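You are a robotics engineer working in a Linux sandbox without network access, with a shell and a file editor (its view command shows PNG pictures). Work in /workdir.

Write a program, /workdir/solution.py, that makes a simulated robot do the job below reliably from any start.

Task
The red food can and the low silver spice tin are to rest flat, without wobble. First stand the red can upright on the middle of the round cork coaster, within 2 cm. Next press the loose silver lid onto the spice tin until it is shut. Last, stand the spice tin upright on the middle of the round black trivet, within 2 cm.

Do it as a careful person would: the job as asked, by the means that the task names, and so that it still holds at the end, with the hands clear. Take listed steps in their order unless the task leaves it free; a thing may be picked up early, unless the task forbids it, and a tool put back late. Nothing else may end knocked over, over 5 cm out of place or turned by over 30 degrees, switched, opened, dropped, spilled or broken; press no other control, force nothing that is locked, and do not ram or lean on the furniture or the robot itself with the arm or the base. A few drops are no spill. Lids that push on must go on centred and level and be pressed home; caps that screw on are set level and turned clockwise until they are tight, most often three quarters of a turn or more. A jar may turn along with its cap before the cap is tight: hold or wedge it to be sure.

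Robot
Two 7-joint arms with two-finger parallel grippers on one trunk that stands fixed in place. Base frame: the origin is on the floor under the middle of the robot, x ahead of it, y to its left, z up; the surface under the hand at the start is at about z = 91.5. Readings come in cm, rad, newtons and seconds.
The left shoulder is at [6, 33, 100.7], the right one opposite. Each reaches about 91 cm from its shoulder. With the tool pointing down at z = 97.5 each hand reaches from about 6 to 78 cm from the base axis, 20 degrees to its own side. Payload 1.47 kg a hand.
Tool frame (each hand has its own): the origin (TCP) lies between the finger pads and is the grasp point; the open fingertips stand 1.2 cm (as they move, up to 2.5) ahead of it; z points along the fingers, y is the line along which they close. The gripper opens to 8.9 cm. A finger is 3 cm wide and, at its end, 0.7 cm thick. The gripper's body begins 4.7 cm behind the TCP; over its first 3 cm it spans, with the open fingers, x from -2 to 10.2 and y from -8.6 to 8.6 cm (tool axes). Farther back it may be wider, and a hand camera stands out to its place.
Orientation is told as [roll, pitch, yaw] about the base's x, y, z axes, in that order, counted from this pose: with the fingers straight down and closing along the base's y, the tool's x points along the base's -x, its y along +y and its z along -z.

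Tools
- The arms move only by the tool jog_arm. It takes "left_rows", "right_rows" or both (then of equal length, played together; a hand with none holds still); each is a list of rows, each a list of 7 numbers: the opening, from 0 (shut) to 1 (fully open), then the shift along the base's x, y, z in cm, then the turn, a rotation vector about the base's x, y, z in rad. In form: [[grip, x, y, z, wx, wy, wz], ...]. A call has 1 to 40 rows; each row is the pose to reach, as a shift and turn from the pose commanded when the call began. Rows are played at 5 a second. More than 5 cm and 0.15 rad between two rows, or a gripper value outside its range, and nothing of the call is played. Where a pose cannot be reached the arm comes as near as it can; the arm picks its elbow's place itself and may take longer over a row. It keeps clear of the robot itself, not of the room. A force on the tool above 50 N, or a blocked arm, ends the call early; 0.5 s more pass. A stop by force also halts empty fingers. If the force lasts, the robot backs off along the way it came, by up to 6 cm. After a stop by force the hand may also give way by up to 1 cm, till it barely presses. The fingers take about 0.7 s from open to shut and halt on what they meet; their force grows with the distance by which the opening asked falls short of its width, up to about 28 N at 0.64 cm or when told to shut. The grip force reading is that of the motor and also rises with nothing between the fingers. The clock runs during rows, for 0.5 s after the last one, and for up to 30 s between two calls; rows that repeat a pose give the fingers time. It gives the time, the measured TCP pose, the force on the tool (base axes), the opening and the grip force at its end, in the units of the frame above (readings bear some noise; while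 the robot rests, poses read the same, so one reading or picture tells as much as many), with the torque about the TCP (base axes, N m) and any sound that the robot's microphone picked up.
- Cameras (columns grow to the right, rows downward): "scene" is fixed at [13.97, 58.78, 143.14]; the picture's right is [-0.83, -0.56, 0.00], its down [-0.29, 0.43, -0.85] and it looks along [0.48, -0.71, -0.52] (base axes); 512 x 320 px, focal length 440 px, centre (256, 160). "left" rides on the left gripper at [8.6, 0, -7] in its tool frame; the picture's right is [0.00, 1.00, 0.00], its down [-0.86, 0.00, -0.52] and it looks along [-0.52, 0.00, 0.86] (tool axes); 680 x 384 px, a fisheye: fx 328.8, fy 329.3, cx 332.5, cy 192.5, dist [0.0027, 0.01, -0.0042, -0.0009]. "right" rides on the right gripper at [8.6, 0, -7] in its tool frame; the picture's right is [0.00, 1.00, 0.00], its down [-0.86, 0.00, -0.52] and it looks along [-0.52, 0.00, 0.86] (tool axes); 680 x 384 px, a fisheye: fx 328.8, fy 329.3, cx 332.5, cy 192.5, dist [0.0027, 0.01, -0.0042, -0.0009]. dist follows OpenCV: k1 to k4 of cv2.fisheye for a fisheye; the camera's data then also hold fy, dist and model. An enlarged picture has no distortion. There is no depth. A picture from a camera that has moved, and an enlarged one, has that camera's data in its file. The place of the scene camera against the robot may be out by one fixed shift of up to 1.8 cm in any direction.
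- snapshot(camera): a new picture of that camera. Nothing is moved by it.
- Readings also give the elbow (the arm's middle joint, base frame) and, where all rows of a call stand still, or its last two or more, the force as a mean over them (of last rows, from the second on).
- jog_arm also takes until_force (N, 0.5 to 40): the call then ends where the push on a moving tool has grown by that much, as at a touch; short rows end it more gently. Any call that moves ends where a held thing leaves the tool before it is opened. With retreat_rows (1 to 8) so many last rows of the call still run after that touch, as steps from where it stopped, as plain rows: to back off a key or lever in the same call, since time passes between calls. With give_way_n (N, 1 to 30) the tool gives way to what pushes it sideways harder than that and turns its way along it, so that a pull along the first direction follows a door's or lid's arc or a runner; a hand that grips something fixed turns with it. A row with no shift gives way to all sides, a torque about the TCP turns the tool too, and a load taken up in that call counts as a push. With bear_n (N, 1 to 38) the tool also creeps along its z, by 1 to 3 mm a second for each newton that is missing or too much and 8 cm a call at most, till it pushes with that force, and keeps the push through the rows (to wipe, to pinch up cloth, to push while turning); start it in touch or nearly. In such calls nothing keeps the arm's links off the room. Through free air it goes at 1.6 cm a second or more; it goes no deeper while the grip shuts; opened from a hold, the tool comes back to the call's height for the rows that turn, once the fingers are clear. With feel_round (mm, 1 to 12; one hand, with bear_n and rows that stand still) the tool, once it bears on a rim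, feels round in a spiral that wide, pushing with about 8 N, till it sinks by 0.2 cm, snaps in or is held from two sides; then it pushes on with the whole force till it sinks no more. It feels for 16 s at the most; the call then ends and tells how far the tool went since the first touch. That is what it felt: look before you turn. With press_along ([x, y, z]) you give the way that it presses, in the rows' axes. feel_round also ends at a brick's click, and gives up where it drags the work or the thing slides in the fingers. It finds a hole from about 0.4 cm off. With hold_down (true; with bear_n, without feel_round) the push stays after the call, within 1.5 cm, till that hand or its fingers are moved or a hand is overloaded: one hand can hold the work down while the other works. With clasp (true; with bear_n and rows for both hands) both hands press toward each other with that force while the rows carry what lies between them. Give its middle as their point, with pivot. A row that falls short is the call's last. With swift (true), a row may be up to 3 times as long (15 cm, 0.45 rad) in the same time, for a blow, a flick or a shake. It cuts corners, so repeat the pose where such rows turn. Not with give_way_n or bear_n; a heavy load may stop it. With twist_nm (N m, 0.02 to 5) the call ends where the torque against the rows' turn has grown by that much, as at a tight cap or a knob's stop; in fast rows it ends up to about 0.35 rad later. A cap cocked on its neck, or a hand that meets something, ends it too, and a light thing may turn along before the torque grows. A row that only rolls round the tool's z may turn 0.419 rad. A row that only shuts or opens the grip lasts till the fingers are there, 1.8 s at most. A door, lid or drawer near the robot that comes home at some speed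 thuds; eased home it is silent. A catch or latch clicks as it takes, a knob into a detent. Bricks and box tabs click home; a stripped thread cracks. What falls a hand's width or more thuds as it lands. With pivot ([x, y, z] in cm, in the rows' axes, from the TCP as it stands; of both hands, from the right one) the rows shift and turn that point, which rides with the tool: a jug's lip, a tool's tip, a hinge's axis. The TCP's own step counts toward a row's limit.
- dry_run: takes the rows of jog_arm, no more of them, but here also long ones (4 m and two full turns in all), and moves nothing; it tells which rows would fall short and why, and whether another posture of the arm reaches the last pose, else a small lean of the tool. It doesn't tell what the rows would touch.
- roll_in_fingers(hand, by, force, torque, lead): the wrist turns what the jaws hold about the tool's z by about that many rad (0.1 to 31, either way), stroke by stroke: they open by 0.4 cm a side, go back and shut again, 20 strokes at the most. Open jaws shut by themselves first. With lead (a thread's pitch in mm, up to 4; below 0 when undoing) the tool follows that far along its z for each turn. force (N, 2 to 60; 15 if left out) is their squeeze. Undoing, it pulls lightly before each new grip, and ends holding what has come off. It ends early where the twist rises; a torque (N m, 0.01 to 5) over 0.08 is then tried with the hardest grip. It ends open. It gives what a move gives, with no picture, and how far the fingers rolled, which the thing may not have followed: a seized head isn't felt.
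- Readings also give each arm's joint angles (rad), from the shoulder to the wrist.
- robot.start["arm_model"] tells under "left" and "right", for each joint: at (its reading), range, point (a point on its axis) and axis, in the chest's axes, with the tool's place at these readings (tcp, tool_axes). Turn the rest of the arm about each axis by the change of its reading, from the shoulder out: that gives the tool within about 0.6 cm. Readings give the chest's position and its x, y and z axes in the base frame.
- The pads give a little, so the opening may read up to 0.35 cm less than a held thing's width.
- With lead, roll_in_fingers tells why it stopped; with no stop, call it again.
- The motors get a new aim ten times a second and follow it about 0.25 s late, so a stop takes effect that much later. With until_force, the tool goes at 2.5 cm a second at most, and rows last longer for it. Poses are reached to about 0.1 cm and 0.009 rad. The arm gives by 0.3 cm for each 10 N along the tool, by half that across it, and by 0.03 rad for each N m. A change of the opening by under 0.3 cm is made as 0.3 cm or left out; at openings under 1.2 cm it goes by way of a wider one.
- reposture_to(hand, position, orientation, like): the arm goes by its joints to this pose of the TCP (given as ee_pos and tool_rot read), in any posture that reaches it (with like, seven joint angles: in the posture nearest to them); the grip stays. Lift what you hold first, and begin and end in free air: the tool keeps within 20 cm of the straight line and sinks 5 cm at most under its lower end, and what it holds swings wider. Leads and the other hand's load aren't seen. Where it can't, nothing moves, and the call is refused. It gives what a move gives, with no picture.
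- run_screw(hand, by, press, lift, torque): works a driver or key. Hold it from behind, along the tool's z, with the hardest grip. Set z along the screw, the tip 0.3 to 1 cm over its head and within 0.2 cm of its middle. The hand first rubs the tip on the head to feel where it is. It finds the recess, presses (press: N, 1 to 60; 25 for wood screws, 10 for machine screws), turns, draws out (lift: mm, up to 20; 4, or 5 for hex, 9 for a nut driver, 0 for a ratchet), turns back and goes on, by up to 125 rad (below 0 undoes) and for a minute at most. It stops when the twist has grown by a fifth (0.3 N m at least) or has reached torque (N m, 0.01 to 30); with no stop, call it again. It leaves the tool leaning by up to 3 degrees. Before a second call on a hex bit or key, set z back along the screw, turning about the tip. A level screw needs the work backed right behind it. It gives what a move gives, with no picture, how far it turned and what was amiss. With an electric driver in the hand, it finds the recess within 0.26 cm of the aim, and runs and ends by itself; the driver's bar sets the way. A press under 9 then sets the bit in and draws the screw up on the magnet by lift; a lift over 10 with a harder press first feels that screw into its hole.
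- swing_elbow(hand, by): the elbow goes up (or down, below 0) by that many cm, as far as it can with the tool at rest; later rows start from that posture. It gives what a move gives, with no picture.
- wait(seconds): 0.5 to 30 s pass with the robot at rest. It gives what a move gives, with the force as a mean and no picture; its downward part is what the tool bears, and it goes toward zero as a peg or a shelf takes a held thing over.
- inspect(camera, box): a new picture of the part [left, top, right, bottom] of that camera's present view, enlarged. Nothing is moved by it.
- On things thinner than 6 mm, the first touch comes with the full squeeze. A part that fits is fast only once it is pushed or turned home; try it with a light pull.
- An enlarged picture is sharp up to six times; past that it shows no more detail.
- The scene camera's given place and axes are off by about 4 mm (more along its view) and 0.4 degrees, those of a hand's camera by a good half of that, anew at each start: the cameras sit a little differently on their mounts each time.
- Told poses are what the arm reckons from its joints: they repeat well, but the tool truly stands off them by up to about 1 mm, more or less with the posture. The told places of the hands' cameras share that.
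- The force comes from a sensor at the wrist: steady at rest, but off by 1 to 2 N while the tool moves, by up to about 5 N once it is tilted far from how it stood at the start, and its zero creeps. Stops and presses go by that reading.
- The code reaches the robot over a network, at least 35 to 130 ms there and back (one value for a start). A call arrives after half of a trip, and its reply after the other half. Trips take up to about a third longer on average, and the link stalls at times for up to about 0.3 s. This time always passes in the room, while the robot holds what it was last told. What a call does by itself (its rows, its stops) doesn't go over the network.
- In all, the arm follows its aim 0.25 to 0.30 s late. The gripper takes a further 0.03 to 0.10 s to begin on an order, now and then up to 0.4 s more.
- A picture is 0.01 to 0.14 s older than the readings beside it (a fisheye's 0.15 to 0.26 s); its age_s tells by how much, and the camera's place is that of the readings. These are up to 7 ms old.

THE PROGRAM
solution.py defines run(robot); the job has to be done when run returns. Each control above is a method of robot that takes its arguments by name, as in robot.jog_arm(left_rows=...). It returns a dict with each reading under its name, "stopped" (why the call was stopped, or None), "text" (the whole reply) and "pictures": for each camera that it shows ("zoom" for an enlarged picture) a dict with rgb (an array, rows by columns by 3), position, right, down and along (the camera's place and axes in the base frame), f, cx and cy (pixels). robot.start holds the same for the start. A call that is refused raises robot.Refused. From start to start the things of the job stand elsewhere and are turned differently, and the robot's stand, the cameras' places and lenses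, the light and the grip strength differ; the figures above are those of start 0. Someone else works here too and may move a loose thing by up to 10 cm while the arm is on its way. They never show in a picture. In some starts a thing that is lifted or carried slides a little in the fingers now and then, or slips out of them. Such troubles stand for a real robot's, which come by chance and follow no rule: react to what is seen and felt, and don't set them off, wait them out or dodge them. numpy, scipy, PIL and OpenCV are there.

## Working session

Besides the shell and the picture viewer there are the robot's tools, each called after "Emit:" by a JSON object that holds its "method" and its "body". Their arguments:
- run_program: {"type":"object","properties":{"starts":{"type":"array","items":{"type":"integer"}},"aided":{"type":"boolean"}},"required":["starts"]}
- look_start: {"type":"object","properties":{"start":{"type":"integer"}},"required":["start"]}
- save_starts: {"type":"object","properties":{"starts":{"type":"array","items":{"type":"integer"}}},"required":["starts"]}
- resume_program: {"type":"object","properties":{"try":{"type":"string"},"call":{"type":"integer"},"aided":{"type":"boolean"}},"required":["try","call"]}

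Start 0 reads:
time: 0.0
left_ee_pos: [33.74, 19.88, 118.07]
left_tool_rot: [0.0, 0.0, 0.0]
left_wrist_force: [0.0, 0.0, 0.0]
left_wrist_torque: [0.0, 0.0, 0.0]
left_width: 8.87
left_gripper_force: 0.0
left_joint angles: [1.037, -0.548, -0.368, 1.876, -0.194, 1.778, -2.464]
left_elbow: [2.02, 43.51, 128.3]
right_ee_pos: [37.45, -11.42, 123.45]
right_tool_rot: [0.0, 0.0, 0.0]
right_wrist_force: [0.0, 0.0, 0.0]
right_wrist_torque: [0.0, 0.0, 0.0]
right_width: 8.87
right_gripper_force: 0.0
right_joint angles: [0.796, -0.175, -0.162, 1.438, -0.03, 1.876, -2.512]
right_elbow: [6.6, -33.6, 130.49]
chest position: [0.02, -0.01, 100.72]
chest axes: [[1.0, 0.0, 0.0], [0.0, 1.0, 0.0], [0.0, 0.0, 1.0]]
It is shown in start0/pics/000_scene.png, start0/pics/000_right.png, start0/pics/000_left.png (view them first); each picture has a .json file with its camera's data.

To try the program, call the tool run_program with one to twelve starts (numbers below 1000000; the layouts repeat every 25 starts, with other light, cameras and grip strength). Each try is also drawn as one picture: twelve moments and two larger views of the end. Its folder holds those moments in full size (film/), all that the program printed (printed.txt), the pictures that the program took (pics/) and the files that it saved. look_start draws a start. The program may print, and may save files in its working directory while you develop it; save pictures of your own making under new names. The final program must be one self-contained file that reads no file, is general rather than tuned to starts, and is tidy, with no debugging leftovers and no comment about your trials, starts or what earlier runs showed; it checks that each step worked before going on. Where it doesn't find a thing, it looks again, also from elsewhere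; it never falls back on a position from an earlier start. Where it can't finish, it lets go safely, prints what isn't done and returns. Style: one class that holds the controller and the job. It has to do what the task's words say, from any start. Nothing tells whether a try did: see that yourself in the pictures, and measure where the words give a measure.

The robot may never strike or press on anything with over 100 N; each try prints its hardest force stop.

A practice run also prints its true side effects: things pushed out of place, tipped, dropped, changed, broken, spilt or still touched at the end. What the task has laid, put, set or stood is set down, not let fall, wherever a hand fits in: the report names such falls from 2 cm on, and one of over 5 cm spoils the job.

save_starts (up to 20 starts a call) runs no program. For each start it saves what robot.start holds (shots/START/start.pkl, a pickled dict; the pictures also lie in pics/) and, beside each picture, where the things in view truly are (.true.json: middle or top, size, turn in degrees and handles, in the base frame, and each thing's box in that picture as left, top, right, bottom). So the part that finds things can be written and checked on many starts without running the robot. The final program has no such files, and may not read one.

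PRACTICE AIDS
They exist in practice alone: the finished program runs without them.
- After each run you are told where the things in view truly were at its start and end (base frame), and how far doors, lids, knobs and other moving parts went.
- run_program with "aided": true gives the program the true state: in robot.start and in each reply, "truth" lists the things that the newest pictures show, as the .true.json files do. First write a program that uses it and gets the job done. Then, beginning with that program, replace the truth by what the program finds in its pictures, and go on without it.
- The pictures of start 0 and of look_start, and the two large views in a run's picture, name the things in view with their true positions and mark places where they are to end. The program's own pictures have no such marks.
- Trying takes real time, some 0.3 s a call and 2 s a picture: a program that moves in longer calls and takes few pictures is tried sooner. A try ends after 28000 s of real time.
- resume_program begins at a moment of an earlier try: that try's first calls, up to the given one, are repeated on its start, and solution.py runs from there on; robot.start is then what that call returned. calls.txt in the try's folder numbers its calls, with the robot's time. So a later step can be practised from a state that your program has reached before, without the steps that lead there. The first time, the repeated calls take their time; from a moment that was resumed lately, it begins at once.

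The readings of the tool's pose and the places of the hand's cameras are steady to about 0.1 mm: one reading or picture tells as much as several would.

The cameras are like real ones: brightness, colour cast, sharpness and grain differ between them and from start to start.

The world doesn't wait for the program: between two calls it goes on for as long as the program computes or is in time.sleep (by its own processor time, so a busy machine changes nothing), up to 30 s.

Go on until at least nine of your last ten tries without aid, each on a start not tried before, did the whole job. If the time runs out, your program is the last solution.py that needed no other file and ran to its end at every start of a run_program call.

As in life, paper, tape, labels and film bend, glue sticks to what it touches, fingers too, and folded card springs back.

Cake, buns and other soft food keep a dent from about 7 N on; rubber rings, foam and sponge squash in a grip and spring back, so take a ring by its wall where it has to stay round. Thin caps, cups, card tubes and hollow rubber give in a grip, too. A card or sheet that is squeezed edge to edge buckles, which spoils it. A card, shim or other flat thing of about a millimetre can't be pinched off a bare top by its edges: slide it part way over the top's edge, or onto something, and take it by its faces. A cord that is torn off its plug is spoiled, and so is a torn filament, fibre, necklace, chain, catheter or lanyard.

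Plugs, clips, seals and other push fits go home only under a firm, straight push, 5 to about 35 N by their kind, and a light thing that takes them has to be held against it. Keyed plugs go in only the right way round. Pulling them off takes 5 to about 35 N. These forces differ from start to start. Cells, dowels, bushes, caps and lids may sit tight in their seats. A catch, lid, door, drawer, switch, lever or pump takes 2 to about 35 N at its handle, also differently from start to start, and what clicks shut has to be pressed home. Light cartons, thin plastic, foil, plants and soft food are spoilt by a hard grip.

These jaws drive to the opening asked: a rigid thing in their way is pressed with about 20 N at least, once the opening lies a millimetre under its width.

```bash
cd /workdir; ls -laR . | head -50; cat start0/pics/*.json; nproc; python3 -c "import cv2, scipy, numpy; print(cv2.__version__, scipy.__version__, numpy.__version__)"
```

```text
.:
total 16
drwxr-xr-x  4 agent agent 4096 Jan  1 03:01 .
drwxr-xr-x 22 root  root  4096 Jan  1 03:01 ..
drwxr-xr-x  2 agent agent 4096 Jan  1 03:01 pics
drwxr-xr-x  3 agent agent 4096 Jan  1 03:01 start0

./pics:
total 8
drwxr-xr-x 2 agent agent 4096 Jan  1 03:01 .
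drwxr-xr-x 4 agent agent 4096 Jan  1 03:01 ..

./start0:
total 12
drwxr-xr-x 3 agent agent 4096 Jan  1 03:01 .
drwxr-xr-x 4 agent agent 4096 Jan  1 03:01 ..
drwxr-xr-x 2 agent agent 4096 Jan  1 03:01 pics

./start0/pics:
total 868
drwxr-xr-x 2 agent agent   4096 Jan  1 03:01 .
drwxr-xr-x 3 agent agent   4096 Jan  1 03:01 ..
-rw-r--r-- 1 agent agent    264 Jan  1  1970 000_left.json
-rw-r--r-- 1 agent agent 293313 Jan  1  1970 000_left.png
-rw-r--r-- 1 agent agent    269 Jan  1  1970 000_right.json
-rw-r--r-- 1 agent agent 312266 Jan  1  1970 000_right.png
-rw-r--r-- 1 agent agent    195 Jan  1  1970 000_scene.json
-rw-r--r-- 1 agent agent 255340 Jan  1  1970 000_scene.png
{"position": [25.16, 19.87, 125.21], "right": [0.0005, 1.0, 0.001], "down": [0.856, -0.001, 0.5171], "along": [0.5171, 0.0006, -0.856], "f": 328.8, "cx": 332.5, "cy": 192.5, "fy": 329.3, "dist": [0.0027, 0.01, -0.0042, -0.0009], "model": "fisheye", "age_s": 0.244}{"position": [28.65, -11.45, 130.57], "right": [0.0005, 1.0, 0.0005], "down": [0.8558, -0.0007, 0.5173], "along": [0.5173, 0.0002, -0.8558], "f": 328.8, "cx": 332.5, "cy": 192.5, "fy": 329.3, "dist": [0.0027, 0.01, -0.0042, -0.0009], "model": "fisheye", "age_s": 0.202}{"position": [13.97, 58.78, 143.14], "right": [-0.8273, -0.5618, 0.0], "down": [-0.2919, 0.4298, -0.8544], "along": [0.48, -0.7069, -0.5195], "f": 439.6, "cx": 256.0, "cy": 160.0, "age_s": 0.021}2
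4.12.0 1.16.1 2.3.5
```

View /workdir/start0/pics/000_scene.png

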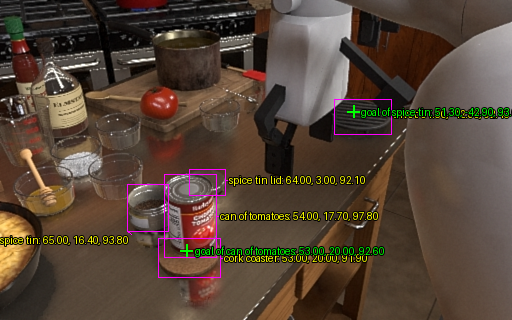

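View /workdir/start0/pics/000_right.png

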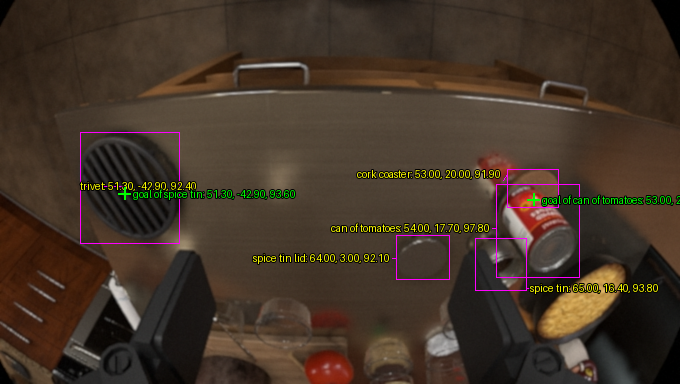

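View /workdir/start0/pics/000_left.png

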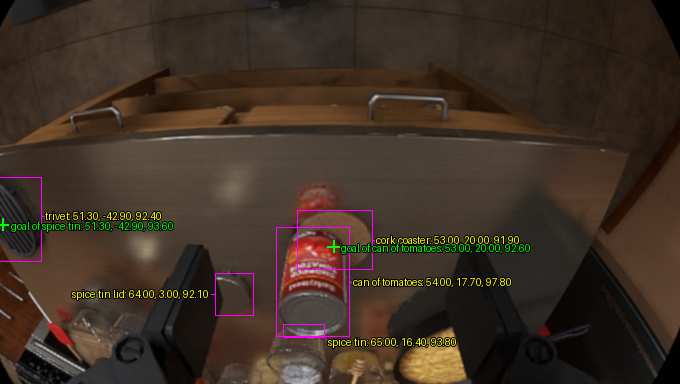

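Emit:
{"method": "save_starts", "body": {"starts": [0,1,2,3,4,5,6,7,8,9,10,11,12,13,14,15,16,17,18,19]}}

```text
shots/0: start.pkl, pics/000_scene.true.json, pics/000_right.true.json, pics/000_left.true.json
shots/1: start.pkl, pics/000_scene.true.json, pics/000_right.true.json, pics/000_left.true.json
shots/2: start.pkl, pics/000_scene.true.json, pics/000_right.true.json, pics/000_left.true.json
shots/3: start.pkl, pics/000_scene.true.json, pics/000_right.true.json, pics/000_left.true.json
shots/4: start.pkl, pics/000_scene.true.json, pics/000_right.true.json, pics/000_left.true.json
shots/5: start.pkl, pics/000_scene.true.json, pics/000_right.true.json, pics/000_left.true.json
shots/6: start.pkl, pics/000_scene.true.json, pics/000_right.true.json, pics/000_left.true.json
shots/7: start.pkl, pics/000_scene.true.json, pics/000_right.true.json, pics/000_left.true.json
shots/8: start.pkl, pics/000_scene.true.json, pics/000_right.true.json, pics/000_left.true.json
shots/9: start.pkl, pics/000_scene.true.json, pics/000_right.true.json, pics/000_left.true.json
shots/10: start.pkl, pics/000_scene.true.json, pics/000_right.true.json, pics/000_left.true.json
shots/11: start.pkl, pics/000_scene.true.json, pics/000_right.true.json, pics/000_left.true.json
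shots/12: start.pkl, pics/000_scene.true.json, pics/000_right.true.json, pics/000_left.true.json
shots/13: start.pkl, pics/000_scene.true.json, pics/000_right.true.json, pics/000_left.true.json
shots/14: start.pkl, pics/000_scene.true.json, pics/000_right.true.json, pics/000_left.true.json
shots/15: start.pkl, pics/000_scene.true.json, pics/000_right.true.json, pics/000_left.true.json
shots/16: start.pkl, pics/000_scene.true.json, pics/000_right.true.json, pics/000_left.true.json
shots/17: start.pkl, pics/000_scene.true.json, pics/000_right.true.json, pics/000_left.true.json
shots/18: start.pkl, pics/000_scene.true.json, pics/000_right.true.json, pics/000_left.true.json
shots/19: start.pkl, pics/000_scene.true.json, pics/000_right.true.json, pics/000_left.true.json
```

Emit:
{"method": "save_starts", "body": {"starts": [20,21,22,23,24,25,26,27,28,29,30,31,32,33,34,35,36,37,38,39]}}

```text
shots/20: start.pkl, pics/000_scene.true.json, pics/000_right.true.json, pics/000_left.true.json
shots/21: start.pkl, pics/000_scene.true.json, pics/000_right.true.json, pics/000_left.true.json
shots/22: start.pkl, pics/000_scene.true.json, pics/000_right.true.json, pics/000_left.true.json
shots/23: start.pkl, pics/000_scene.true.json, pics/000_right.true.json, pics/000_left.true.json
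shots/24: start.pkl, pics/000_scene.true.json, pics/000_right.true.json, pics/000_left.true.json
shots/25: start.pkl, pics/000_scene.true.json, pics/000_right.true.json, pics/000_left.true.json
shots/26: start.pkl, pics/000_scene.true.json, pics/000_right.true.json, pics/000_left.true.json
shots/27: start.pkl, pics/000_scene.true.json, pics/000_right.true.json, pics/000_left.true.json
shots/28: start.pkl, pics/000_scene.true.json, pics/000_right.true.json, pics/000_left.true.json
shots/29: start.pkl, pics/000_scene.true.json, pics/000_right.true.json, pics/000_left.true.json
shots/30: start.pkl, pics/000_scene.true.json, pics/000_right.true.json, pics/000_left.true.json
shots/31: start.pkl, pics/000_scene.true.json, pics/000_right.true.json, pics/000_left.true.json
shots/32: start.pkl, pics/000_scene.true.json, pics/000_right.true.json, pics/000_left.true.json
shots/33: start.pkl, pics/000_scene.true.json, pics/000_right.true.json, pics/000_left.true.json
shots/34: start.pkl, pics/000_scene.true.json, pics/000_right.true.json, pics/000_left.true.json
shots/35: start.pkl, pics/000_scene.true.json, pics/000_right.true.json, pics/000_left.true.json
shots/36: start.pkl, pics/000_scene.true.json, pics/000_right.true.json, pics/000_left.true.json
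shots/37: start.pkl, pics/000_scene.true.json, pics/000_right.true.json, pics/000_left.true.json
shots/38: start.pkl, pics/000_scene.true.json, pics/000_right.true.json, pics/000_left.true.json
shots/39: start.pkl, pics/000_scene.true.json, pics/000_right.true.json, pics/000_left.true.json
```

```bash
cd /workdir; ls shots/0 shots/0/pics; cat shots/0/pics/000_scene.true.json; echo; python3 -c "
import pickle
d=pickle.load(open('shots/0/start.pkl','rb'))
for k,v in d.items():
    if k=='pictures':
        for c,p in v.items():
            print(c,{a:(b if a!='rgb' else b.shape) for a,b in p.items()})
    else: print(k,repr(v))
"
```

```text
shots/0:
pics
start.pkl

shots/0/pics:
000_left.json
000_left.png
000_left.true.json
000_right.json
000_right.png
000_right.true.json
000_scene.json
000_scene.png
000_scene.true.json
{"time_s": 0.0, "things": [{"name": "can of tomatoes", "centre": [54.0, 17.7, 97.8], "size": [7.5, 7.5, 11.0], "yaw": -90.0, "tilt": 0, "foot_top_z": [92.3, 103.3], "box": [164, 174, 216, 257]}, {"name": "cork coaster", "centre": [53.0, 20.0, 91.9], "size": [10.0, 10.0, 0.8], "yaw": -90.0, "tilt": 0, "foot_top_z": [91.5, 92.3], "box": [158, 238, 220, 277]}, {"name": "spice tin", "centre": [65.0, 16.4, 93.8], "size": [8.0, 8.0, 4.6], "yaw": 138.0, "tilt": 0, "foot_top_z": [91.5, 96.1], "box": [127, 184, 168, 231]}, {"name": "trivet", "centre": [51.3, -42.9, 92.4], "size": [18.0, 18.0, 1.8], "yaw": -160.0, "tilt": 0, "foot_top_z": [91.5, 93.3], "box": [334, 99, 391, 134]}, {"name": "spice tin lid", "centre": [64.0, 3.0, 92.1], "size": [8.5, 8.3, 1.2], "yaw": -90.0, "tilt": 0, "foot_top_z": [91.5, 92.7], "box": [189, 169, 225, 195]}]}
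stopped None
text 'time: 0.0\nleft_ee_pos: [33.74, 19.88, 118.07]\nleft_tool_rot: [0.0, 0.0, 0.0]\nleft_wrist_force: [0.0, 0.0, 0.0]\nleft_wrist_torque: [0.0, 0.0, 0.0]\nleft_width: 8.87\nleft_gripper_force: 0.0\nleft_joint angles: [1.037, -0.548, -0.368, 1.876, -0.194, 1.778, -2.464]\nleft_elbow: [2.02, 43.51, 128.3]\nright_ee_pos: [37.45, -11.42, 123.45]\nright_tool_rot: [0.0, 0.0, 0.0]\nright_wrist_force: [0.0, 0.0, 0.0]\nright_wrist_torque: [0.0, 0.0, 0.0]\nright_width: 8.87\nright_gripper_force: 0.0\nright_joint angles: [0.796, -0.175, -0.162, 1.438, -0.03, 1.876, -2.512]\nright_elbow: [6.6, -33.6, 130.49]\nchest position: [0.02, -0.01, 100.72]\nchest axes: [[1.0, 0.0, 0.0], [0.0, 1.0, 0.0], [0.0, 0.0, 1.0]]'
time 0.0
left_ee_pos [33.74, 19.88, 118.07]
left_tool_rot [0.0, 0.0, 0.0]
left_wrist_force [0.0, 0.0, 0.0]
left_wrist_torque [0.0, 0.0, 0.0]
left_width 8.87
left_gripper_force 0.0
left_joint angles [1.037, -0.548, -0.368, 1.876, -0.194, 1.778, -2.464]
left_elbow [2.02, 43.51, 128.3]
right_ee_pos [37.45, -11.42, 123.45]
right_tool_rot [0.0, 0.0, 0.0]
right_wrist_force [0.0, 0.0, 0.0]
right_wrist_torque [0.0, 0.0, 0.0]
right_width 8.87
right_gripper_force 0.0
right_joint angles [0.796, -0.175, -0.162, 1.438, -0.03, 1.876, -2.512]
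right_elbow [6.6, -33.6, 130.49]
chest position [0.02, -0.01, 100.72]
chest axes [[1.0, 0.0, 0.0], [0.0, 1.0, 0.0], [0.0, 0.0, 1.0]]
scene {'position': array([ 13.97,  58.78, 143.14]), 'right': array([-0.8273, -0.5618,  0.    ]), 'down': array([-0.2919,  0.4298, -0.8544]), 'along': array([ 0.48  , -0.7069, -0.5195]), 'f': 439.6, 'cx': 256.0, 'cy': 160.0, 'age_s': 0.021, 'rgb': (320, 512, 3)}
right {'position': array([ 28.65, -11.45, 130.57]), 'right': array([5.e-04, 1.e+00, 5.e-04]), 'down': array([ 8.558e-01, -7.000e-04,  5.173e-01]), 'along': array([ 5.173e-01,  2.000e-04, -8.558e-01]), 'f': 328.8, 'cx': 332.5, 'cy': 192.5, 'fy': 329.3, 'dist': array([ 0.0027,  0.01  , -0.0042, -0.0009]), 'model': 'fisheye', 'age_s': 0.202, 'rgb': (384, 680, 3)}
left {'position': array([ 25.16,  19.87, 125.21]), 'right': array([5.e-04, 1.e+00, 1.e-03]), 'down': array([ 0.856 , -0.001 ,  0.5171]), 'along': array([ 5.171e-01,  6.000e-04, -8.560e-01]), 'f': 328.8, 'cx': 332.5, 'cy': 192.5, 'fy': 329.3, 'dist': array([ 0.0027,  0.01  , -0.0042, -0.0009]), 'model': 'fisheye', 'age_s': 0.244, 'rgb': (384, 680, 3)}
arm_model {'left': {'at': [1.03655, -0.54751, -0.36861, 1.87693, -0.19321, 1.77867, -2.4644], 'range': [[-3.05433, 3.05433], [-2.02458, 2.05949], [-3.05433, 3.05433], [-0.05236, 3.15905], [-3.05433, 3.05433], [-1.65806, 3.10669], [-3.05433, 3.05433]], 'point': [[6.0, 33.0, 0.0], [6.0, 33.0, 0.0], [-1.77, 46.13, 25.02], [1.99, 43.49, 27.57], [27.81, 24.62, 42.06], [27.81, 24.62, 42.06], [33.73, 19.86, 32.35]], 'axis': [[0.0, 0.0, -1.0], [0.8606, 0.5092, 0.0], [0.2651, -0.4481, -0.8538], [0.6461, 0.7398, -0.1876], [-0.7623, 0.6136, -0.2058], [0.627, 0.7791, 0.0003], [0.0003, -0.0006, 1.0]], 'slides': [False, False, False, False, False, False, False], 'tcp': [33.73, 19.87, 17.37], 'tool_axes':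 [[-1.0, 0.0004, 0.0003], [0.0004, 1.0, 0.0006], [-0.0003, 0.0006, -1.0]]}, 'right': {'at': [0.79674, -0.17418, -0.16162, 1.43745, -0.02897, 1.87571, -2.5124], 'range': [[-3.05433, 3.05433], [-2.02458, 2.05949], [-3.05433, 3.05433], [-0.05236, 3.15905], [-3.05433, 3.05433], [-1.65806, 3.10669], [-3.05433, 3.05433]], 'point': [[6.0, -33.0, 0.0], [6.0, -33.0, 0.0], [2.45, -36.63, 28.86], [6.62, -33.57, 29.75], [31.3, -15.91, 47.43], [31.3, -15.91, 47.43], [37.44, -11.44, 37.74]], 'axis': [[0.0, 0.0, 1.0], [-0.7151, 0.6991, 0.0], [-0.1211, -0.1239, 0.9849], [-0.595, 0.8033, 0.0279], [0.7714, 0.5609, 0.3005], [-0.5882, 0.8087, 0.0002], [0.0001, 0.0003, -1.0]], 'slides': [False, False, False, False, False, False, False], 'tcp': [37.44, -11.43, 22.76], 'tool_axes': [[-1.0, 0.0005, -0.0001], [0.0005, 1.0, 0.0003], [0.0001, 0.0003, -1.0]]}}
```

```bash
cd /workdir; cat > tab.py <<'E'
import pickle, json, glob
import numpy as np
for s in range(40):
    d=pickle.load(open(f'shots/{s}/start.pkl','rb'))
    T={}
    for c in ['scene','left','right']:
        for t in json.load(open(f'shots/{s}/pics/000_{c}.true.json'))['things']:
            T.setdefault(t['name'],t).setdefault('seen',[]).append(c[0])
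    print(s,'L',d['left_ee_pos'],d['left_tool_rot'],'R',d['right_ee_pos'],d['right_tool_rot'],'cam',d['pictures']['scene']['position'], d['chest position'])
    for n in sorted(T):
        t=T[n]
        print('    ',n,t['centre'],t['size'],t['yaw'],t['tilt'],t['foot_top_z'],''.join(t['seen']), {k:v for k,v in t.items() if k not in ('name','centre','size','yaw','tilt','foot_top_z','seen','box')})
E
python3 tab.py
```

```text
0 L [33.74, 19.88, 118.07] [0.0, 0.0, 0.0] R [37.45, -11.42, 123.45] [0.0, 0.0, 0.0] cam [ 13.97  58.78 143.14] [0.02, -0.01, 100.72]
     can of tomatoes [54.0, 17.7, 97.8] [7.5, 7.5, 11.0] -90.0 0 [92.3, 103.3] slr {}
     cork coaster [53.0, 20.0, 91.9] [10.0, 10.0, 0.8] -90.0 0 [91.5, 92.3] slr {}
     spice tin [65.0, 16.4, 93.8] [8.0, 8.0, 4.6] 138.0 0 [91.5, 96.1] slr {}
     spice tin lid [64.0, 3.0, 92.1] [8.5, 8.3, 1.2] -90.0 0 [91.5, 92.7] slr {}
     trivet [51.3, -42.9, 92.4] [18.0, 18.0, 1.8] -160.0 0 [91.5, 93.3] slr {}
1 L [38.57, 6.76, 121.12] [0.0, 0.0, 0.0] R [33.78, -19.81, 117.49] [0.001, 0.0, 0.0] cam [-32.51 -98.87 224.17] [0.01, 0.01, 100.71]
     can of tomatoes [49.0, 17.7, 97.8] [7.5, 7.5, 11.0] -90.0 0 [92.3, 103.3] slr {}
     cork coaster [48.0, 20.0, 91.9] [10.0, 10.0, 0.8] -90.0 0 [91.5, 92.3] slr {}
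     empty ramekin [72.1, 13.7, 94.1] [10.2, 10.2, 5.2] -90.0 0 [91.5, 96.7] slr {}Traceback (most recent call last):
  File "/workdir/tab.py", line 12, in <module>
    print('    ',n,t['centre'],t['size'],t['yaw'],t['tilt'],t['foot_top_z'],''.join(t['seen']), {k:v for k,v in t.items() if k not in ('name','centre','size','yaw','tilt','foot_top_z','seen','box')})
                               ~^^^^^^^^
KeyError: 'size'
```

```bash
cd /workdir; mkdir -p v; cat > mont.py <<'E'
import cv2, numpy as np, sys
for cam in ['scene','left','right']:
  for k in range(3):
    ims=[]
    for s in range(k*9,k*9+9):
        im=cv2.imread(f'shots/{s}/pics/000_{cam}.png')
        cv2.putText(im,str(s),(5,20),0,0.7,(0,255,255),2)
        ims.append(im)
    cv2.imwrite(f'v/m_{cam}_{k}.png',np.vstack([np.hstack(ims[i*3:i*3+3]) for i in range(3)]))
E
python3 mont.py
```

```text
(no output)
```

```bash
cd /workdir; cat > tab.py <<'E'
import pickle, json, glob
import numpy as np
for s in range(27):
    d=pickle.load(open(f'shots/{s}/start.pkl','rb'))
    T={}
    for c in ['scene','left','right']:
        for t in json.load(open(f'shots/{s}/pics/000_{c}.true.json'))['things']:
            T.setdefault(t['name'],t).setdefault('seen',[]).append(c[0])
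    print(s,'L',d['left_ee_pos'],'R',d['right_ee_pos'],'cam',d['pictures']['scene']['position'], d['chest position'][2])
    for n in sorted(T):
        t=T[n]
        print('    ',n,t.get('centre'),t.get('size'),t.get('yaw'),t.get('tilt'),t.get('foot_top_z'),''.join(t['seen']), {k:v for k,v in t.items() if k not in ('name','centre','size','yaw','tilt','foot_top_z','seen','box')} or '')
E
python3 tab.py
```

```text
0 L [33.74, 19.88, 118.07] R [37.45, -11.42, 123.45] cam [ 13.97  58.78 143.14] 100.72
     can of tomatoes [54.0, 17.7, 97.8] [7.5, 7.5, 11.0] -90.0 0 [92.3, 103.3] slr 
     cork coaster [53.0, 20.0, 91.9] [10.0, 10.0, 0.8] -90.0 0 [91.5, 92.3] slr 
     spice tin [65.0, 16.4, 93.8] [8.0, 8.0, 4.6] 138.0 0 [91.5, 96.1] slr 
     spice tin lid [64.0, 3.0, 92.1] [8.5, 8.3, 1.2] -90.0 0 [91.5, 92.7] slr 
     trivet [51.3, -42.9, 92.4] [18.0, 18.0, 1.8] -160.0 0 [91.5, 93.3] slr 
1 L [38.57, 6.76, 121.12] R [33.78, -19.81, 117.49] cam [-32.51 -98.87 224.17] 100.71
     can of tomatoes [49.0, 17.7, 97.8] [7.5, 7.5, 11.0] -90.0 0 [92.3, 103.3] slr 
     cork coaster [48.0, 20.0, 91.9] [10.0, 10.0, 0.8] -90.0 0 [91.5, 92.3] slr 
     empty ramekin [72.1, 13.7, 94.1] [10.2, 10.2, 5.2] -90.0 0 [91.5, 96.7] slr 
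     linen drawer [54.3, -20.8, 78.4] None None None None slr {'handles': [[31.6, -20.8, 80.3]], 'moves': 'slides', 'axis': [-1.0, 0.0, 0.0], 'now': 0.0, 'shut_open': [0.0, 36.0]}
     spice tin [56.7, -12.6, 93.8] [8.0, 8.0, 4.6] 37.0 0 [91.5, 96.1] slr 
     spice tin lid [59.0, 3.0, 92.1] [8.5, 8.3, 1.2] -90.0 0 [91.5, 92.7] slr 
     trivet [57.1, -38.0, 92.4] [18.0, 18.0, 1.8] -15.0 0 [91.5, 93.3] slr 
2 L [37.18, 27.61, 117.1] R [31.02, -7.89, 124.1] cam [ 13.72  72.63 125.41] 100.69
     can of tomatoes [49.0, 27.7, 97.8] [7.5, 7.5, 11.0] -90.0 0 [92.3, 103.3] slr 
     cork coaster [48.0, 30.0, 91.9] [10.0, 10.0, 0.8] -90.0 0 [91.5, 92.3] slr 
     empty ramekin [72.1, 23.7, 94.1] [10.2, 10.2, 5.2] -90.0 0 [91.5, 96.7] slr 
     spice tin [72.5, 9.2, 93.8] [8.0, 8.0, 4.6] -155.0 0 [91.5, 96.1] slr 
     spice tin lid [59.0, 13.0, 92.1] [8.5, 8.3, 1.2] -90.0 0 [91.5, 92.7] slr 
     trivet [50.8, -18.4, 92.4] [18.0, 18.0, 1.8] 11.0 0 [91.5, 93.3] slr 
     utensil drawer [54.3, 40.7, 78.4] None None None None slr {'handles': [[31.6, 40.8, 80.3]], 'moves': 'slides', 'axis': [-1.0, 0.0, 0.0], 'now': 0.0, 'shut_open': [0.0, 36.0]}
3 L [36.11, 15.2, 115.72] R [36.43, -14.5, 124.85] cam [  5.08  95.56 148.8 ] 100.7
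     can of tomatoes [54.0, 22.7, 97.8] [7.5, 7.5, 11.0] -90.0 0 [92.3, 103.3] slr 
     cork coaster [53.0, 25.0, 91.9] [10.0, 10.0, 0.8] -90.0 0 [91.5, 92.3] slr 
     spice tin [77.7, -0.9, 93.8] [8.0, 8.0, 4.6] -1.0 0 [91.5, 96.1] slr 
     spice tin lid [64.0, 8.0, 92.1] [8.5, 8.3, 1.2] -90.0 0 [91.5, 92.7] slr 
     trivet [50.4, -23.2, 92.4] [18.0, 18.0, 1.8] -125.0 0 [91.5, 93.3] slr 
4 L [35.0, 17.63, 120.79] R [37.59, -11.09, 114.65] cam [ 18.96  70.12 139.8 ] 100.68
     can of tomatoes [54.0, 22.7, 97.8] [7.5, 7.5, 11.0] -90.0 0 [92.3, 103.3] slr 
     cork coaster [53.0, 25.0, 91.9] [10.0, 10.0, 0.8] -90.0 0 [91.5, 92.3] slr 
     linen drawer [59.3, -15.8, 78.4] None None None None slr {'handles': [[36.6, -15.7, 80.3]], 'moves': 'slides', 'axis': [-1.0, 0.0, 0.0], 'now': 0.0, 'shut_open': [0.0, 36.0]}
     spice tin [65.7, 18.6, 93.8] [8.0, 8.0, 4.6] 85.0 0 [91.5, 96.1] slr 
     spice tin lid [64.0, 8.0, 92.1] [8.5, 8.3, 1.2] -90.0 0 [91.5, 92.7] slr 
     trivet [63.0, -41.8, 92.4] [18.0, 18.0, 1.8] -97.0 0 [91.5, 93.3] slr 
5 L [35.09, 17.38, 114.75] R [36.59, -13.85, 123.82] cam [  3.04  69.31 126.14] 100.71
     can of tomatoes [49.0, 27.7, 97.8] [7.5, 7.5, 11.0] -90.0 0 [92.3, 103.3] slr 
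     cork coaster [48.0, 30.0, 91.9] [10.0, 10.0, 0.8] -90.0 0 [91.5, 92.3] slr 
     empty ramekin [72.1, 23.7, 94.1] [10.2, 10.2, 5.2] -90.0 0 [91.5, 96.7] slr 
     spice tin [70.4, 8.6, 93.8] [8.0, 8.0, 4.6] -65.0 0 [91.5, 96.1] slr 
     spice tin lid [59.0, 13.0, 92.1] [8.5, 8.3, 1.2] -90.0 0 [91.5, 92.7] slr 
     trivet [43.8, -20.4, 92.4] [18.0, 18.0, 1.8] 73.0 0 [91.5, 93.3] slr 
6 L [35.37, 16.9, 118.5] R [36.81, -13.35, 122.13] cam [ 17.96  76.16 125.69] 100.68
     can of tomatoes [49.0, 27.7, 97.8] [7.5, 7.5, 11.0] -90.0 0 [92.3, 103.3] slr 
     cork coaster [48.0, 30.0, 91.9] [10.0, 10.0, 0.8] -90.0 0 [91.5, 92.3] slr 
     empty ramekin [72.1, 23.7, 94.1] [10.2, 10.2, 5.2] -90.0 0 [91.5, 96.7] slr 
     spice tin [71.4, 10.9, 93.8] [8.0, 8.0, 4.6] 140.0 0 [91.5, 96.1] slr 
     spice tin lid [59.0, 13.0, 92.1] [8.5, 8.3, 1.2] -90.0 0 [91.5, 92.7] slr 
     trivet [52.9, -22.2, 92.4] [18.0, 18.0, 1.8] 133.0 0 [91.5, 93.3] slr 
7 L [37.91, 9.73, 116.18] R [33.8, -19.71, 117.48] cam [ -2.15  98.42 141.63] 100.68
     can of tomatoes [54.0, 22.7, 97.8] [7.5, 7.5, 11.0] -90.0 0 [92.3, 103.3] slr 
     cork coaster [53.0, 25.0, 91.9] [10.0, 10.0, 0.8] -90.0 0 [91.5, 92.3] slr 
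     spice tin [62.7, -7.5, 93.8] [8.0, 8.0, 4.6] -38.0 0 [91.5, 96.1] slr 
     spice tin lid [64.0, 8.0, 92.1] [8.5, 8.3, 1.2] -90.0 0 [91.5, 92.7] slr 
     trivet [52.6, -35.8, 92.4] [18.0, 18.0, 1.8] 107.0 0 [91.5, 93.3] slr 
8 L [31.93, 33.48, 122.86] R [31.88, 2.98, 121.2] cam [-111.83   76.51  161.78] 100.7
     can of tomatoes [22.1, 61.3, 97.8] [7.5, 7.5, 11.0] -45.0 0 [92.3, 103.3] slr 
     cork coaster [19.8, 62.2, 91.9] [10.0, 10.0, 0.8] -45.0 0 [91.5, 92.3] slr 
     spice tin [32.4, 50.9, 93.8] [8.0, 8.0, 4.6] -143.0 0 [91.5, 96.1] slr 
     spice tin lid [39.6, 58.0, 92.1] [8.5, 8.3, 1.2] -45.0 0 [91.5, 92.7] slr 
     trivet [57.4, 16.9, 92.4] [18.0, 18.0, 1.8] 160.0 0 [91.5, 93.3] slr 
9 L [36.87, 13.39, 120.73] R [35.13, -17.34, 120.57] cam [  0.44  57.31 125.48] 100.7
     can of tomatoes [49.0, 17.7, 97.8] [7.5, 7.5, 11.0] -90.0 0 [92.3, 103.3] slr 
     cork coaster [48.0, 20.0, 91.9] [10.0, 10.0, 0.8] -90.0 0 [91.5, 92.3] slr 
     empty ramekin [72.1, 13.7, 94.1] [10.2, 10.2, 5.2] -90.0 0 [91.5, 96.7] slr 
     spice tin [75.5, 1.5, 93.8] [8.0, 8.0, 4.6] 87.0 0 [91.5, 96.1] slr 
     spice tin lid [59.0, 3.0, 92.1] [8.5, 8.3, 1.2] -90.0 0 [91.5, 92.7] slr 
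     trivet [51.6, -30.8, 92.4] [18.0, 18.0, 1.8] -46.0 0 [91.5, 93.3] slr 
10 L [35.76, 15.93, 115.58] R [36.64, -13.81, 123.55] cam [ -0.43  -0.8  150.07] 100.72
     can of tomatoes [39.0, 17.7, 97.8] [7.5, 7.5, 11.0] -90.0 0 [92.3, 103.3] slr 
     cork coaster [38.0, 20.0, 91.9] [10.0, 10.0, 0.8] -90.0 0 [91.5, 92.3] slr 
     empty ramekin [62.1, 13.7, 94.1] [10.2, 10.2, 5.2] -90.0 0 [91.5, 96.7] ssllrr 
     honey dipper [72.2, 24.0, 96.2] [2.6, 2.6, 12.5] -92.0 58 [91.5, 101.0] slr 
     honey ramekin [69.2, 24.5, 94.1] [10.2, 10.2, 5.2] -90.0 0 [91.5, 96.7] slr 
     mustard ramekin [64.4, -32.7, 94.1] [10.2, 10.2, 5.2] -90.0 0 [91.5, 96.7] slr 
     salt ramekin [74.8, 13.3, 94.1] [10.2, 10.2, 5.2] -90.0 0 [91.5, 96.7] slr 
     spice tin [62.8, -5.2, 93.8] [8.0, 8.0, 4.6] -158.0 0 [91.5, 96.1] slr 
     spice tin lid [49.0, 3.0, 92.1] [8.5, 8.3, 1.2] -90.0 0 [91.5, 92.7] slr 
     teaspoon [65.9, -30.7, 95.5] [14.7, 2.8, 0.9] 56.0 30 [91.4, 99.6] slr 
     trivet [44.5, -16.8, 92.4] [18.0, 18.0, 1.8] 174.0 0 [91.5, 93.3] slr 
     utensil drawer [44.3, 30.7, 78.4] None None None None slr {'handles': [[21.6, 30.8, 80.3]], 'moves': 'slides', 'axis': [-1.0, 0.0, 0.0], 'now': 0.0, 'shut_open': [0.0, 36.0]}
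11 L [39.5, 24.2, 120.34] R [38.27, -8.44, 119.61] cam [-117.3   188.78  202.98] 100.71
     can of tomatoes [49.0, 27.7, 97.8] [7.5, 7.5, 11.0] -90.0 0 [92.3, 103.3] slr 
     cork coaster [48.0, 30.0, 91.9] [10.0, 10.0, 0.8] -90.0 0 [91.5, 92.3] slr 
     empty ramekin [72.1, 23.7, 94.1] [10.2, 10.2, 5.2] -90.0 0 [91.5, 96.7] ssllrr 
     linen drawer [54.3, -10.8, 78.4] None None None None slr {'handles': [[31.6, -10.8, 80.3]], 'moves': 'slides', 'axis': [-1.0, 0.0, 0.0], 'now': 0.0, 'shut_open': [0.0, 36.0]}
     spice tin [70.8, 8.2, 93.8] [8.0, 8.0, 4.6] -76.0 0 [91.5, 96.1] slr 
     spice tin lid [59.0, 13.0, 92.1] [8.5, 8.3, 1.2] -90.0 0 [91.5, 92.7] slr 
     trivet [51.0, -28.1, 92.4] [18.0, 18.0, 1.8] 162.0 0 [91.5, 93.3] slr 
12 L [35.67, 16.19, 114.8] R [35.77, -15.97, 122.81] cam [  1.51 -85.24 133.33] 100.71
     can of tomatoes [49.0, 22.7, 97.8] [7.5, 7.5, 11.0] -90.0 0 [92.3, 103.3] slr 
     cork coaster [48.0, 25.0, 91.9] [10.0, 10.0, 0.8] -90.0 0 [91.5, 92.3] slr 
     empty ramekin [72.1, 18.7, 94.1] [10.2, 10.2, 5.2] -90.0 0 [91.5, 96.7] slr 
     spice tin [56.0, -2.6, 93.8] [8.0, 8.0, 4.6] -172.0 0 [91.5, 96.1] slr 
     spice tin lid [59.0, 8.0, 92.1] [8.5, 8.3, 1.2] -90.0 0 [91.5, 92.7] slr 
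     trivet [53.8, -36.1, 92.4] [18.0, 18.0, 1.8] -53.0 0 [91.5, 93.3] slr 
13 L [34.48, 18.53, 124.54] R [37.78, -10.39, 122.12] cam [ 13.36  62.71 136.91] 100.7
     can of tomatoes [54.0, 22.7, 97.8] [7.5, 7.5, 11.0] -90.0 0 [92.3, 103.3] slr 
     cork coaster [53.0, 25.0, 91.9] [10.0, 10.0, 0.8] -90.0 0 [91.5, 92.3] slr 
     spice tin [78.7, 3.1, 93.8] [8.0, 8.0, 4.6] -2.0 0 [91.5, 96.1] slr 
     spice tin lid [64.0, 8.0, 92.1] [8.5, 8.3, 1.2] -90.0 0 [91.5, 92.7] slr 
     trivet [52.7, -27.2, 92.4] [18.0, 18.0, 1.8] -95.0 0 [91.5, 93.3] slr 
14 L [33.64, 62.0, 115.61] R [36.31, -14.73, 119.46] cam [-25.46 160.8  145.37] 100.68
     can of tomatoes [54.0, 22.7, 97.8] [7.5, 7.5, 11.0] -90.0 0 [92.3, 103.3] slr 
     cork coaster [53.0, 25.0, 91.9] [10.0, 10.0, 0.8] -90.0 0 [91.5, 92.3] slr 
     spice tin [78.6, 5.9, 93.8] [8.0, 8.0, 4.6] 20.0 0 [91.5, 96.1] slr 
     spice tin lid [64.0, 8.0, 92.1] [8.5, 8.3, 1.2] -90.0 0 [91.5, 92.7] slr 
     trivet [47.0, -25.6, 92.4] [18.0, 18.0, 1.8] 43.0 0 [91.5, 93.3] slr 
15 L [34.94, 17.69, 119.42] R [36.01, -15.42, 116.78] cam [-55.08 137.3  229.15] 100.69
     can of tomatoes [49.0, 22.7, 97.8] [7.5, 7.5, 11.0] -90.0 0 [92.3, 103.3] slr 
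     cork coaster [48.0, 25.0, 91.9] [10.0, 10.0, 0.8] -90.0 0 [91.5, 92.3] slr 
     empty ramekin [73.0, -15.0, 94.1] [10.2, 10.2, 5.2] -90.0 0 [91.5, 96.7] slr 
     linen drawer [54.3, -15.8, 78.4] None None None None slr {'handles': [[31.6, -15.8, 80.3]], 'moves': 'slides', 'axis': [-1.0, 0.0, 0.0], 'now': 0.0, 'shut_open': [0.0, 36.0]}
     spice tin [58.1, -2.3, 93.8] [8.0, 8.0, 4.6] 99.0 0 [91.5, 96.1] slr 
     spice tin lid [59.0, 8.0, 92.1] [8.5, 8.3, 1.2] -90.0 0 [91.5, 92.7] slr 
     trivet [48.5, -31.6, 92.4] [18.0, 18.0, 1.8] 156.0 0 [91.5, 93.3] slr 
16 L [36.1, 15.12, 123.54] R [36.31, -14.67, 115.21] cam [ 11.53  63.39 130.7 ] 100.71
     can of tomatoes [49.0, 17.7, 97.8] [7.5, 7.5, 11.0] -90.0 0 [92.3, 103.3] slr 
     cork coaster [48.0, 20.0, 91.9] [10.0, 10.0, 0.8] -90.0 0 [91.5, 92.3] slr 
     empty ramekin [73.0, -20.0, 94.1] [10.2, 10.2, 5.2] -90.0 0 [91.5, 96.7] slr 
     linen drawer [54.3, -20.8, 78.4] None None None None slr {'handles': [[31.6, -20.8, 80.3]], 'moves': 'slides', 'axis': [-1.0, 0.0, 0.0], 'now': 0.0, 'shut_open': [0.0, 36.0]}
     spice tin [72.3, -3.1, 93.8] [8.0, 8.0, 4.6] 165.0 0 [91.5, 96.1] slr 
     spice tin lid [59.0, 3.0, 92.1] [8.5, 8.3, 1.2] -90.0 0 [91.5, 92.7] slr 
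     trivet [53.7, -36.7, 92.4] [18.0, 18.0, 1.8] 142.0 0 [91.5, 93.3] slr 
17 L [37.68, 10.69, 118.94] R [34.34, -18.84, 118.71] cam [-17.63  86.14 138.26] 100.72
     can of tomatoes [49.0, 17.7, 97.8] [7.5, 7.5, 11.0] -90.0 0 [92.3, 103.3] slr 
     cork coaster [48.0, 20.0, 91.9] [10.0, 10.0, 0.8] -90.0 0 [91.5, 92.3] slr 
     empty ramekin [72.1, 13.7, 94.1] [10.2, 10.2, 5.2] -90.0 0 [91.5, 96.7] slr 
     spice tin [74.0, -6.8, 93.8] [8.0, 8.0, 4.6] 88.0 0 [91.5, 96.1] slr 
     spice tin lid [59.0, 3.0, 92.1] [8.5, 8.3, 1.2] -90.0 0 [91.5, 92.7] slr 
     trivet [50.5, -19.2, 92.4] [18.0, 18.0, 1.8] 8.0 0 [91.5, 93.3] slr 
18 L [36.19, 15.03, 123.98] R [35.77, -16.05, 115.09] cam [ -1.26 -83.24 138.74] 100.7
     can of tomatoes [54.0, 22.7, 97.8] [7.5, 7.5, 11.0] -90.0 0 [92.3, 103.3] slr 
     cork coaster [53.0, 25.0, 91.9] [10.0, 10.0, 0.8] -90.0 0 [91.5, 92.3] slr 
     linen drawer [59.3, -15.8, 78.4] None None None None slr {'handles': [[36.6, -15.8, 80.3]], 'moves': 'slides', 'axis': [-1.0, 0.0, 0.0], 'now': 0.0, 'shut_open': [0.0, 36.0]}
     spice tin [61.6, -5.1, 93.8] [8.0, 8.0, 4.6] -167.0 0 [91.5, 96.1] slr 
     spice tin lid [64.0, 8.0, 92.1] [8.5, 8.3, 1.2] -90.0 0 [91.5, 92.7] slr 
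     trivet [54.5, -41.3, 92.4] [18.0, 18.0, 1.8] 66.0 0 [91.5, 93.3] slr 
19 L [36.42, 14.42, 118.35] R [37.45, -11.47, 120.79] cam [  9.02  70.   126.26] 100.7
     can of tomatoes [49.0, 27.7, 97.8] [7.5, 7.5, 11.0] -90.0 0 [92.3, 103.3] slr 
     cork coaster [48.0, 30.0, 91.9] [10.0, 10.0, 0.8] -90.0 0 [91.5, 92.3] slr 
     empty ramekin [72.1, 23.7, 94.1] [10.2, 10.2, 5.2] -90.0 0 [91.5, 96.7] ssllrr 
     spice tin [71.6, 2.4, 93.8] [8.0, 8.0, 4.6] -153.0 0 [91.5, 96.1] slr 
     spice tin lid [59.0, 13.0, 92.1] [8.5, 8.3, 1.2] -90.0 0 [91.5, 92.7] slr 
     trivet [46.8, -27.3, 92.4] [18.0, 18.0, 1.8] 166.0 0 [91.5, 93.3] slr 
20 L [37.7, 10.42, 123.36] R [33.84, -19.74, 123.5] cam [  1.88  54.79 126.86] 100.69
     can of tomatoes [54.0, 17.7, 97.8] [7.5, 7.5, 11.0] -90.0 0 [92.3, 103.3] slr 
     cork coaster [53.0, 20.0, 91.9] [10.0, 10.0, 0.8] -90.0 0 [91.5, 92.3] slr 
     spice tin [75.9, -1.2, 93.8] [8.0, 8.0, 4.6] 12.0 0 [91.5, 96.1] slr 
     spice tin lid [64.0, 3.0, 92.1] [8.5, 8.3, 1.2] -90.0 0 [91.5, 92.7] slr 
     trivet [49.7, -36.9, 92.4] [18.0, 18.0, 1.8] 12.0 0 [91.5, 93.3] slr 
21 L [35.08, 60.63, 113.98] R [36.06, -15.28, 119.6] cam [-10.35  83.46 135.55] 100.7
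     can of tomatoes [54.0, 17.7, 97.8] [7.5, 7.5, 11.0] -90.0 0 [92.3, 103.3] slr 
     cork coaster [53.0, 20.0, 91.9] [10.0, 10.0, 0.8] -90.0 0 [91.5, 92.3] slr 
     spice tin [67.8, -7.5, 93.8] [8.0, 8.0, 4.6] -17.0 0 [91.5, 96.1] slr 
     spice tin lid [64.0, 3.0, 92.1] [8.5, 8.3, 1.2] -90.0 0 [91.5, 92.7] slr 
     trivet [46.6, -4.6, 92.4] [18.0, 18.0, 1.8] -19.0 0 [91.5, 93.3] slr 
22 L [35.35, 16.84, 119.94] R [36.44, -14.41, 121.86] cam [ 15.5   66.47 129.52] 100.71
     can of tomatoes [54.0, 22.7, 97.8] [7.5, 7.5, 11.0] -90.0 0 [92.3, 103.3] slr 
     cork coaster [53.0, 25.0, 91.9] [10.0, 10.0, 0.8] -90.0 0 [91.5, 92.3] slr 
     spice tin [77.3, 4.8, 93.8] [8.0, 8.0, 4.6] 12.0 0 [91.5, 96.1] slr 
     spice tin lid [64.0, 8.0, 92.1] [8.5, 8.3, 1.2] -90.0 0 [91.5, 92.7] slr 
     trivet [57.2, -37.1, 92.4] [18.0, 18.0, 1.8] -134.0 0 [91.5, 93.3] slr 
23 L [36.7, 13.57, 118.21] R [37.34, -11.77, 115.84] cam [  2.34  96.14 144.52] 100.7
     can of tomatoes [54.0, 22.7, 97.8] [7.5, 7.5, 11.0] -90.0 0 [92.3, 103.3] slr 
     cork coaster [53.0, 25.0, 91.9] [10.0, 10.0, 0.8] -90.0 0 [91.5, 92.3] slr 
     linen drawer [59.3, -15.8, 78.4] None None None None slr {'handles': [[36.6, -15.7, 80.3]], 'moves': 'slides', 'axis': [-1.0, 0.0, 0.0], 'now': 0.0, 'shut_open': [0.0, 36.0]}
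     spice tin [75.8, -2.4, 93.8] [8.0, 8.0, 4.6] 100.0 0 [91.5, 96.1] slr 
     spice tin lid [64.0, 8.0, 92.1] [8.5, 8.3, 1.2] -90.0 0 [91.5, 92.7] slr 
     trivet [52.9, -23.0, 92.4] [18.0, 18.0, 1.8] 140.0 0 [91.5, 93.3] slr 
24 L [33.35, 20.65, 118.55] R [36.92, -13.05, 119.85] cam [ 14.07  76.1  136.29] 100.7
     can of tomatoes [54.0, 27.7, 97.8] [7.5, 7.5, 11.0] -90.0 0 [92.3, 103.3] slr 
     cork coaster [53.0, 30.0, 91.9] [10.0, 10.0, 0.8] -90.0 0 [91.5, 92.3] slr 
     spice tin [77.9, 3.2, 93.8] [8.0, 8.0, 4.6] 49.0 0 [91.5, 96.1] slr 
     spice tin lid [64.0, 13.0, 92.1] [8.5, 8.3, 1.2] -90.0 0 [91.5, 92.7] slr 
     trivet [45.4, -3.6, 92.4] [18.0, 18.0, 1.8] 170.0 0 [91.5, 93.3] slr 
25 L [34.17, 61.46, 114.71] R [35.15, -17.27, 117.4] cam [  0.19  94.18 129.79] 100.7
     can of tomatoes [54.0, 17.7, 97.8] [7.5, 7.5, 11.0] -90.0 0 [92.3, 103.3] slr 
     cork coaster [53.0, 20.0, 91.9] [10.0, 10.0, 0.8] -90.0 0 [91.5, 92.3] slr 
     spice tin [65.0, 16.4, 93.8] [8.0, 8.0, 4.6] 138.0 0 [91.5, 96.1] slr 
     spice tin lid [64.0, 3.0, 92.1] [8.5, 8.3, 1.2] -90.0 0 [91.5, 92.7] slr 
     trivet [51.3, -42.9, 92.4] [18.0, 18.0, 1.8] -160.0 0 [91.5, 93.3] slr 
26 L [31.09, 7.68, 124.7] R [32.64, -21.63, 116.13] cam [  8.09  63.6  137.46] 100.69
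     can of tomatoes [49.0, 17.7, 97.8] [7.5, 7.5, 11.0] -90.0 0 [92.3, 103.3] slr 
     cork coaster [48.0, 20.0, 91.9] [10.0, 10.0, 0.8] -90.0 0 [91.5, 92.3] slr 
     linen drawer [54.3, -20.8, 78.4] None None None None slr {'handles': [[31.6, -20.8, 80.3]], 'moves': 'slides', 'axis': [-1.0, 0.0, 0.0], 'now': 0.0, 'shut_open': [0.0, 36.0]}
     spice tin [56.7, -12.6, 93.8] [8.0, 8.0, 4.6] 37.0 0 [91.5, 96.1] slr 
     spice tin lid [59.0, 3.0, 92.1] [8.5, 8.3, 1.2] -90.0 0 [91.5, 92.7] slr 
     trivet [57.1, -38.0, 92.4] [18.0, 18.0, 1.8] -15.0 0 [91.5, 93.3] slr 
```

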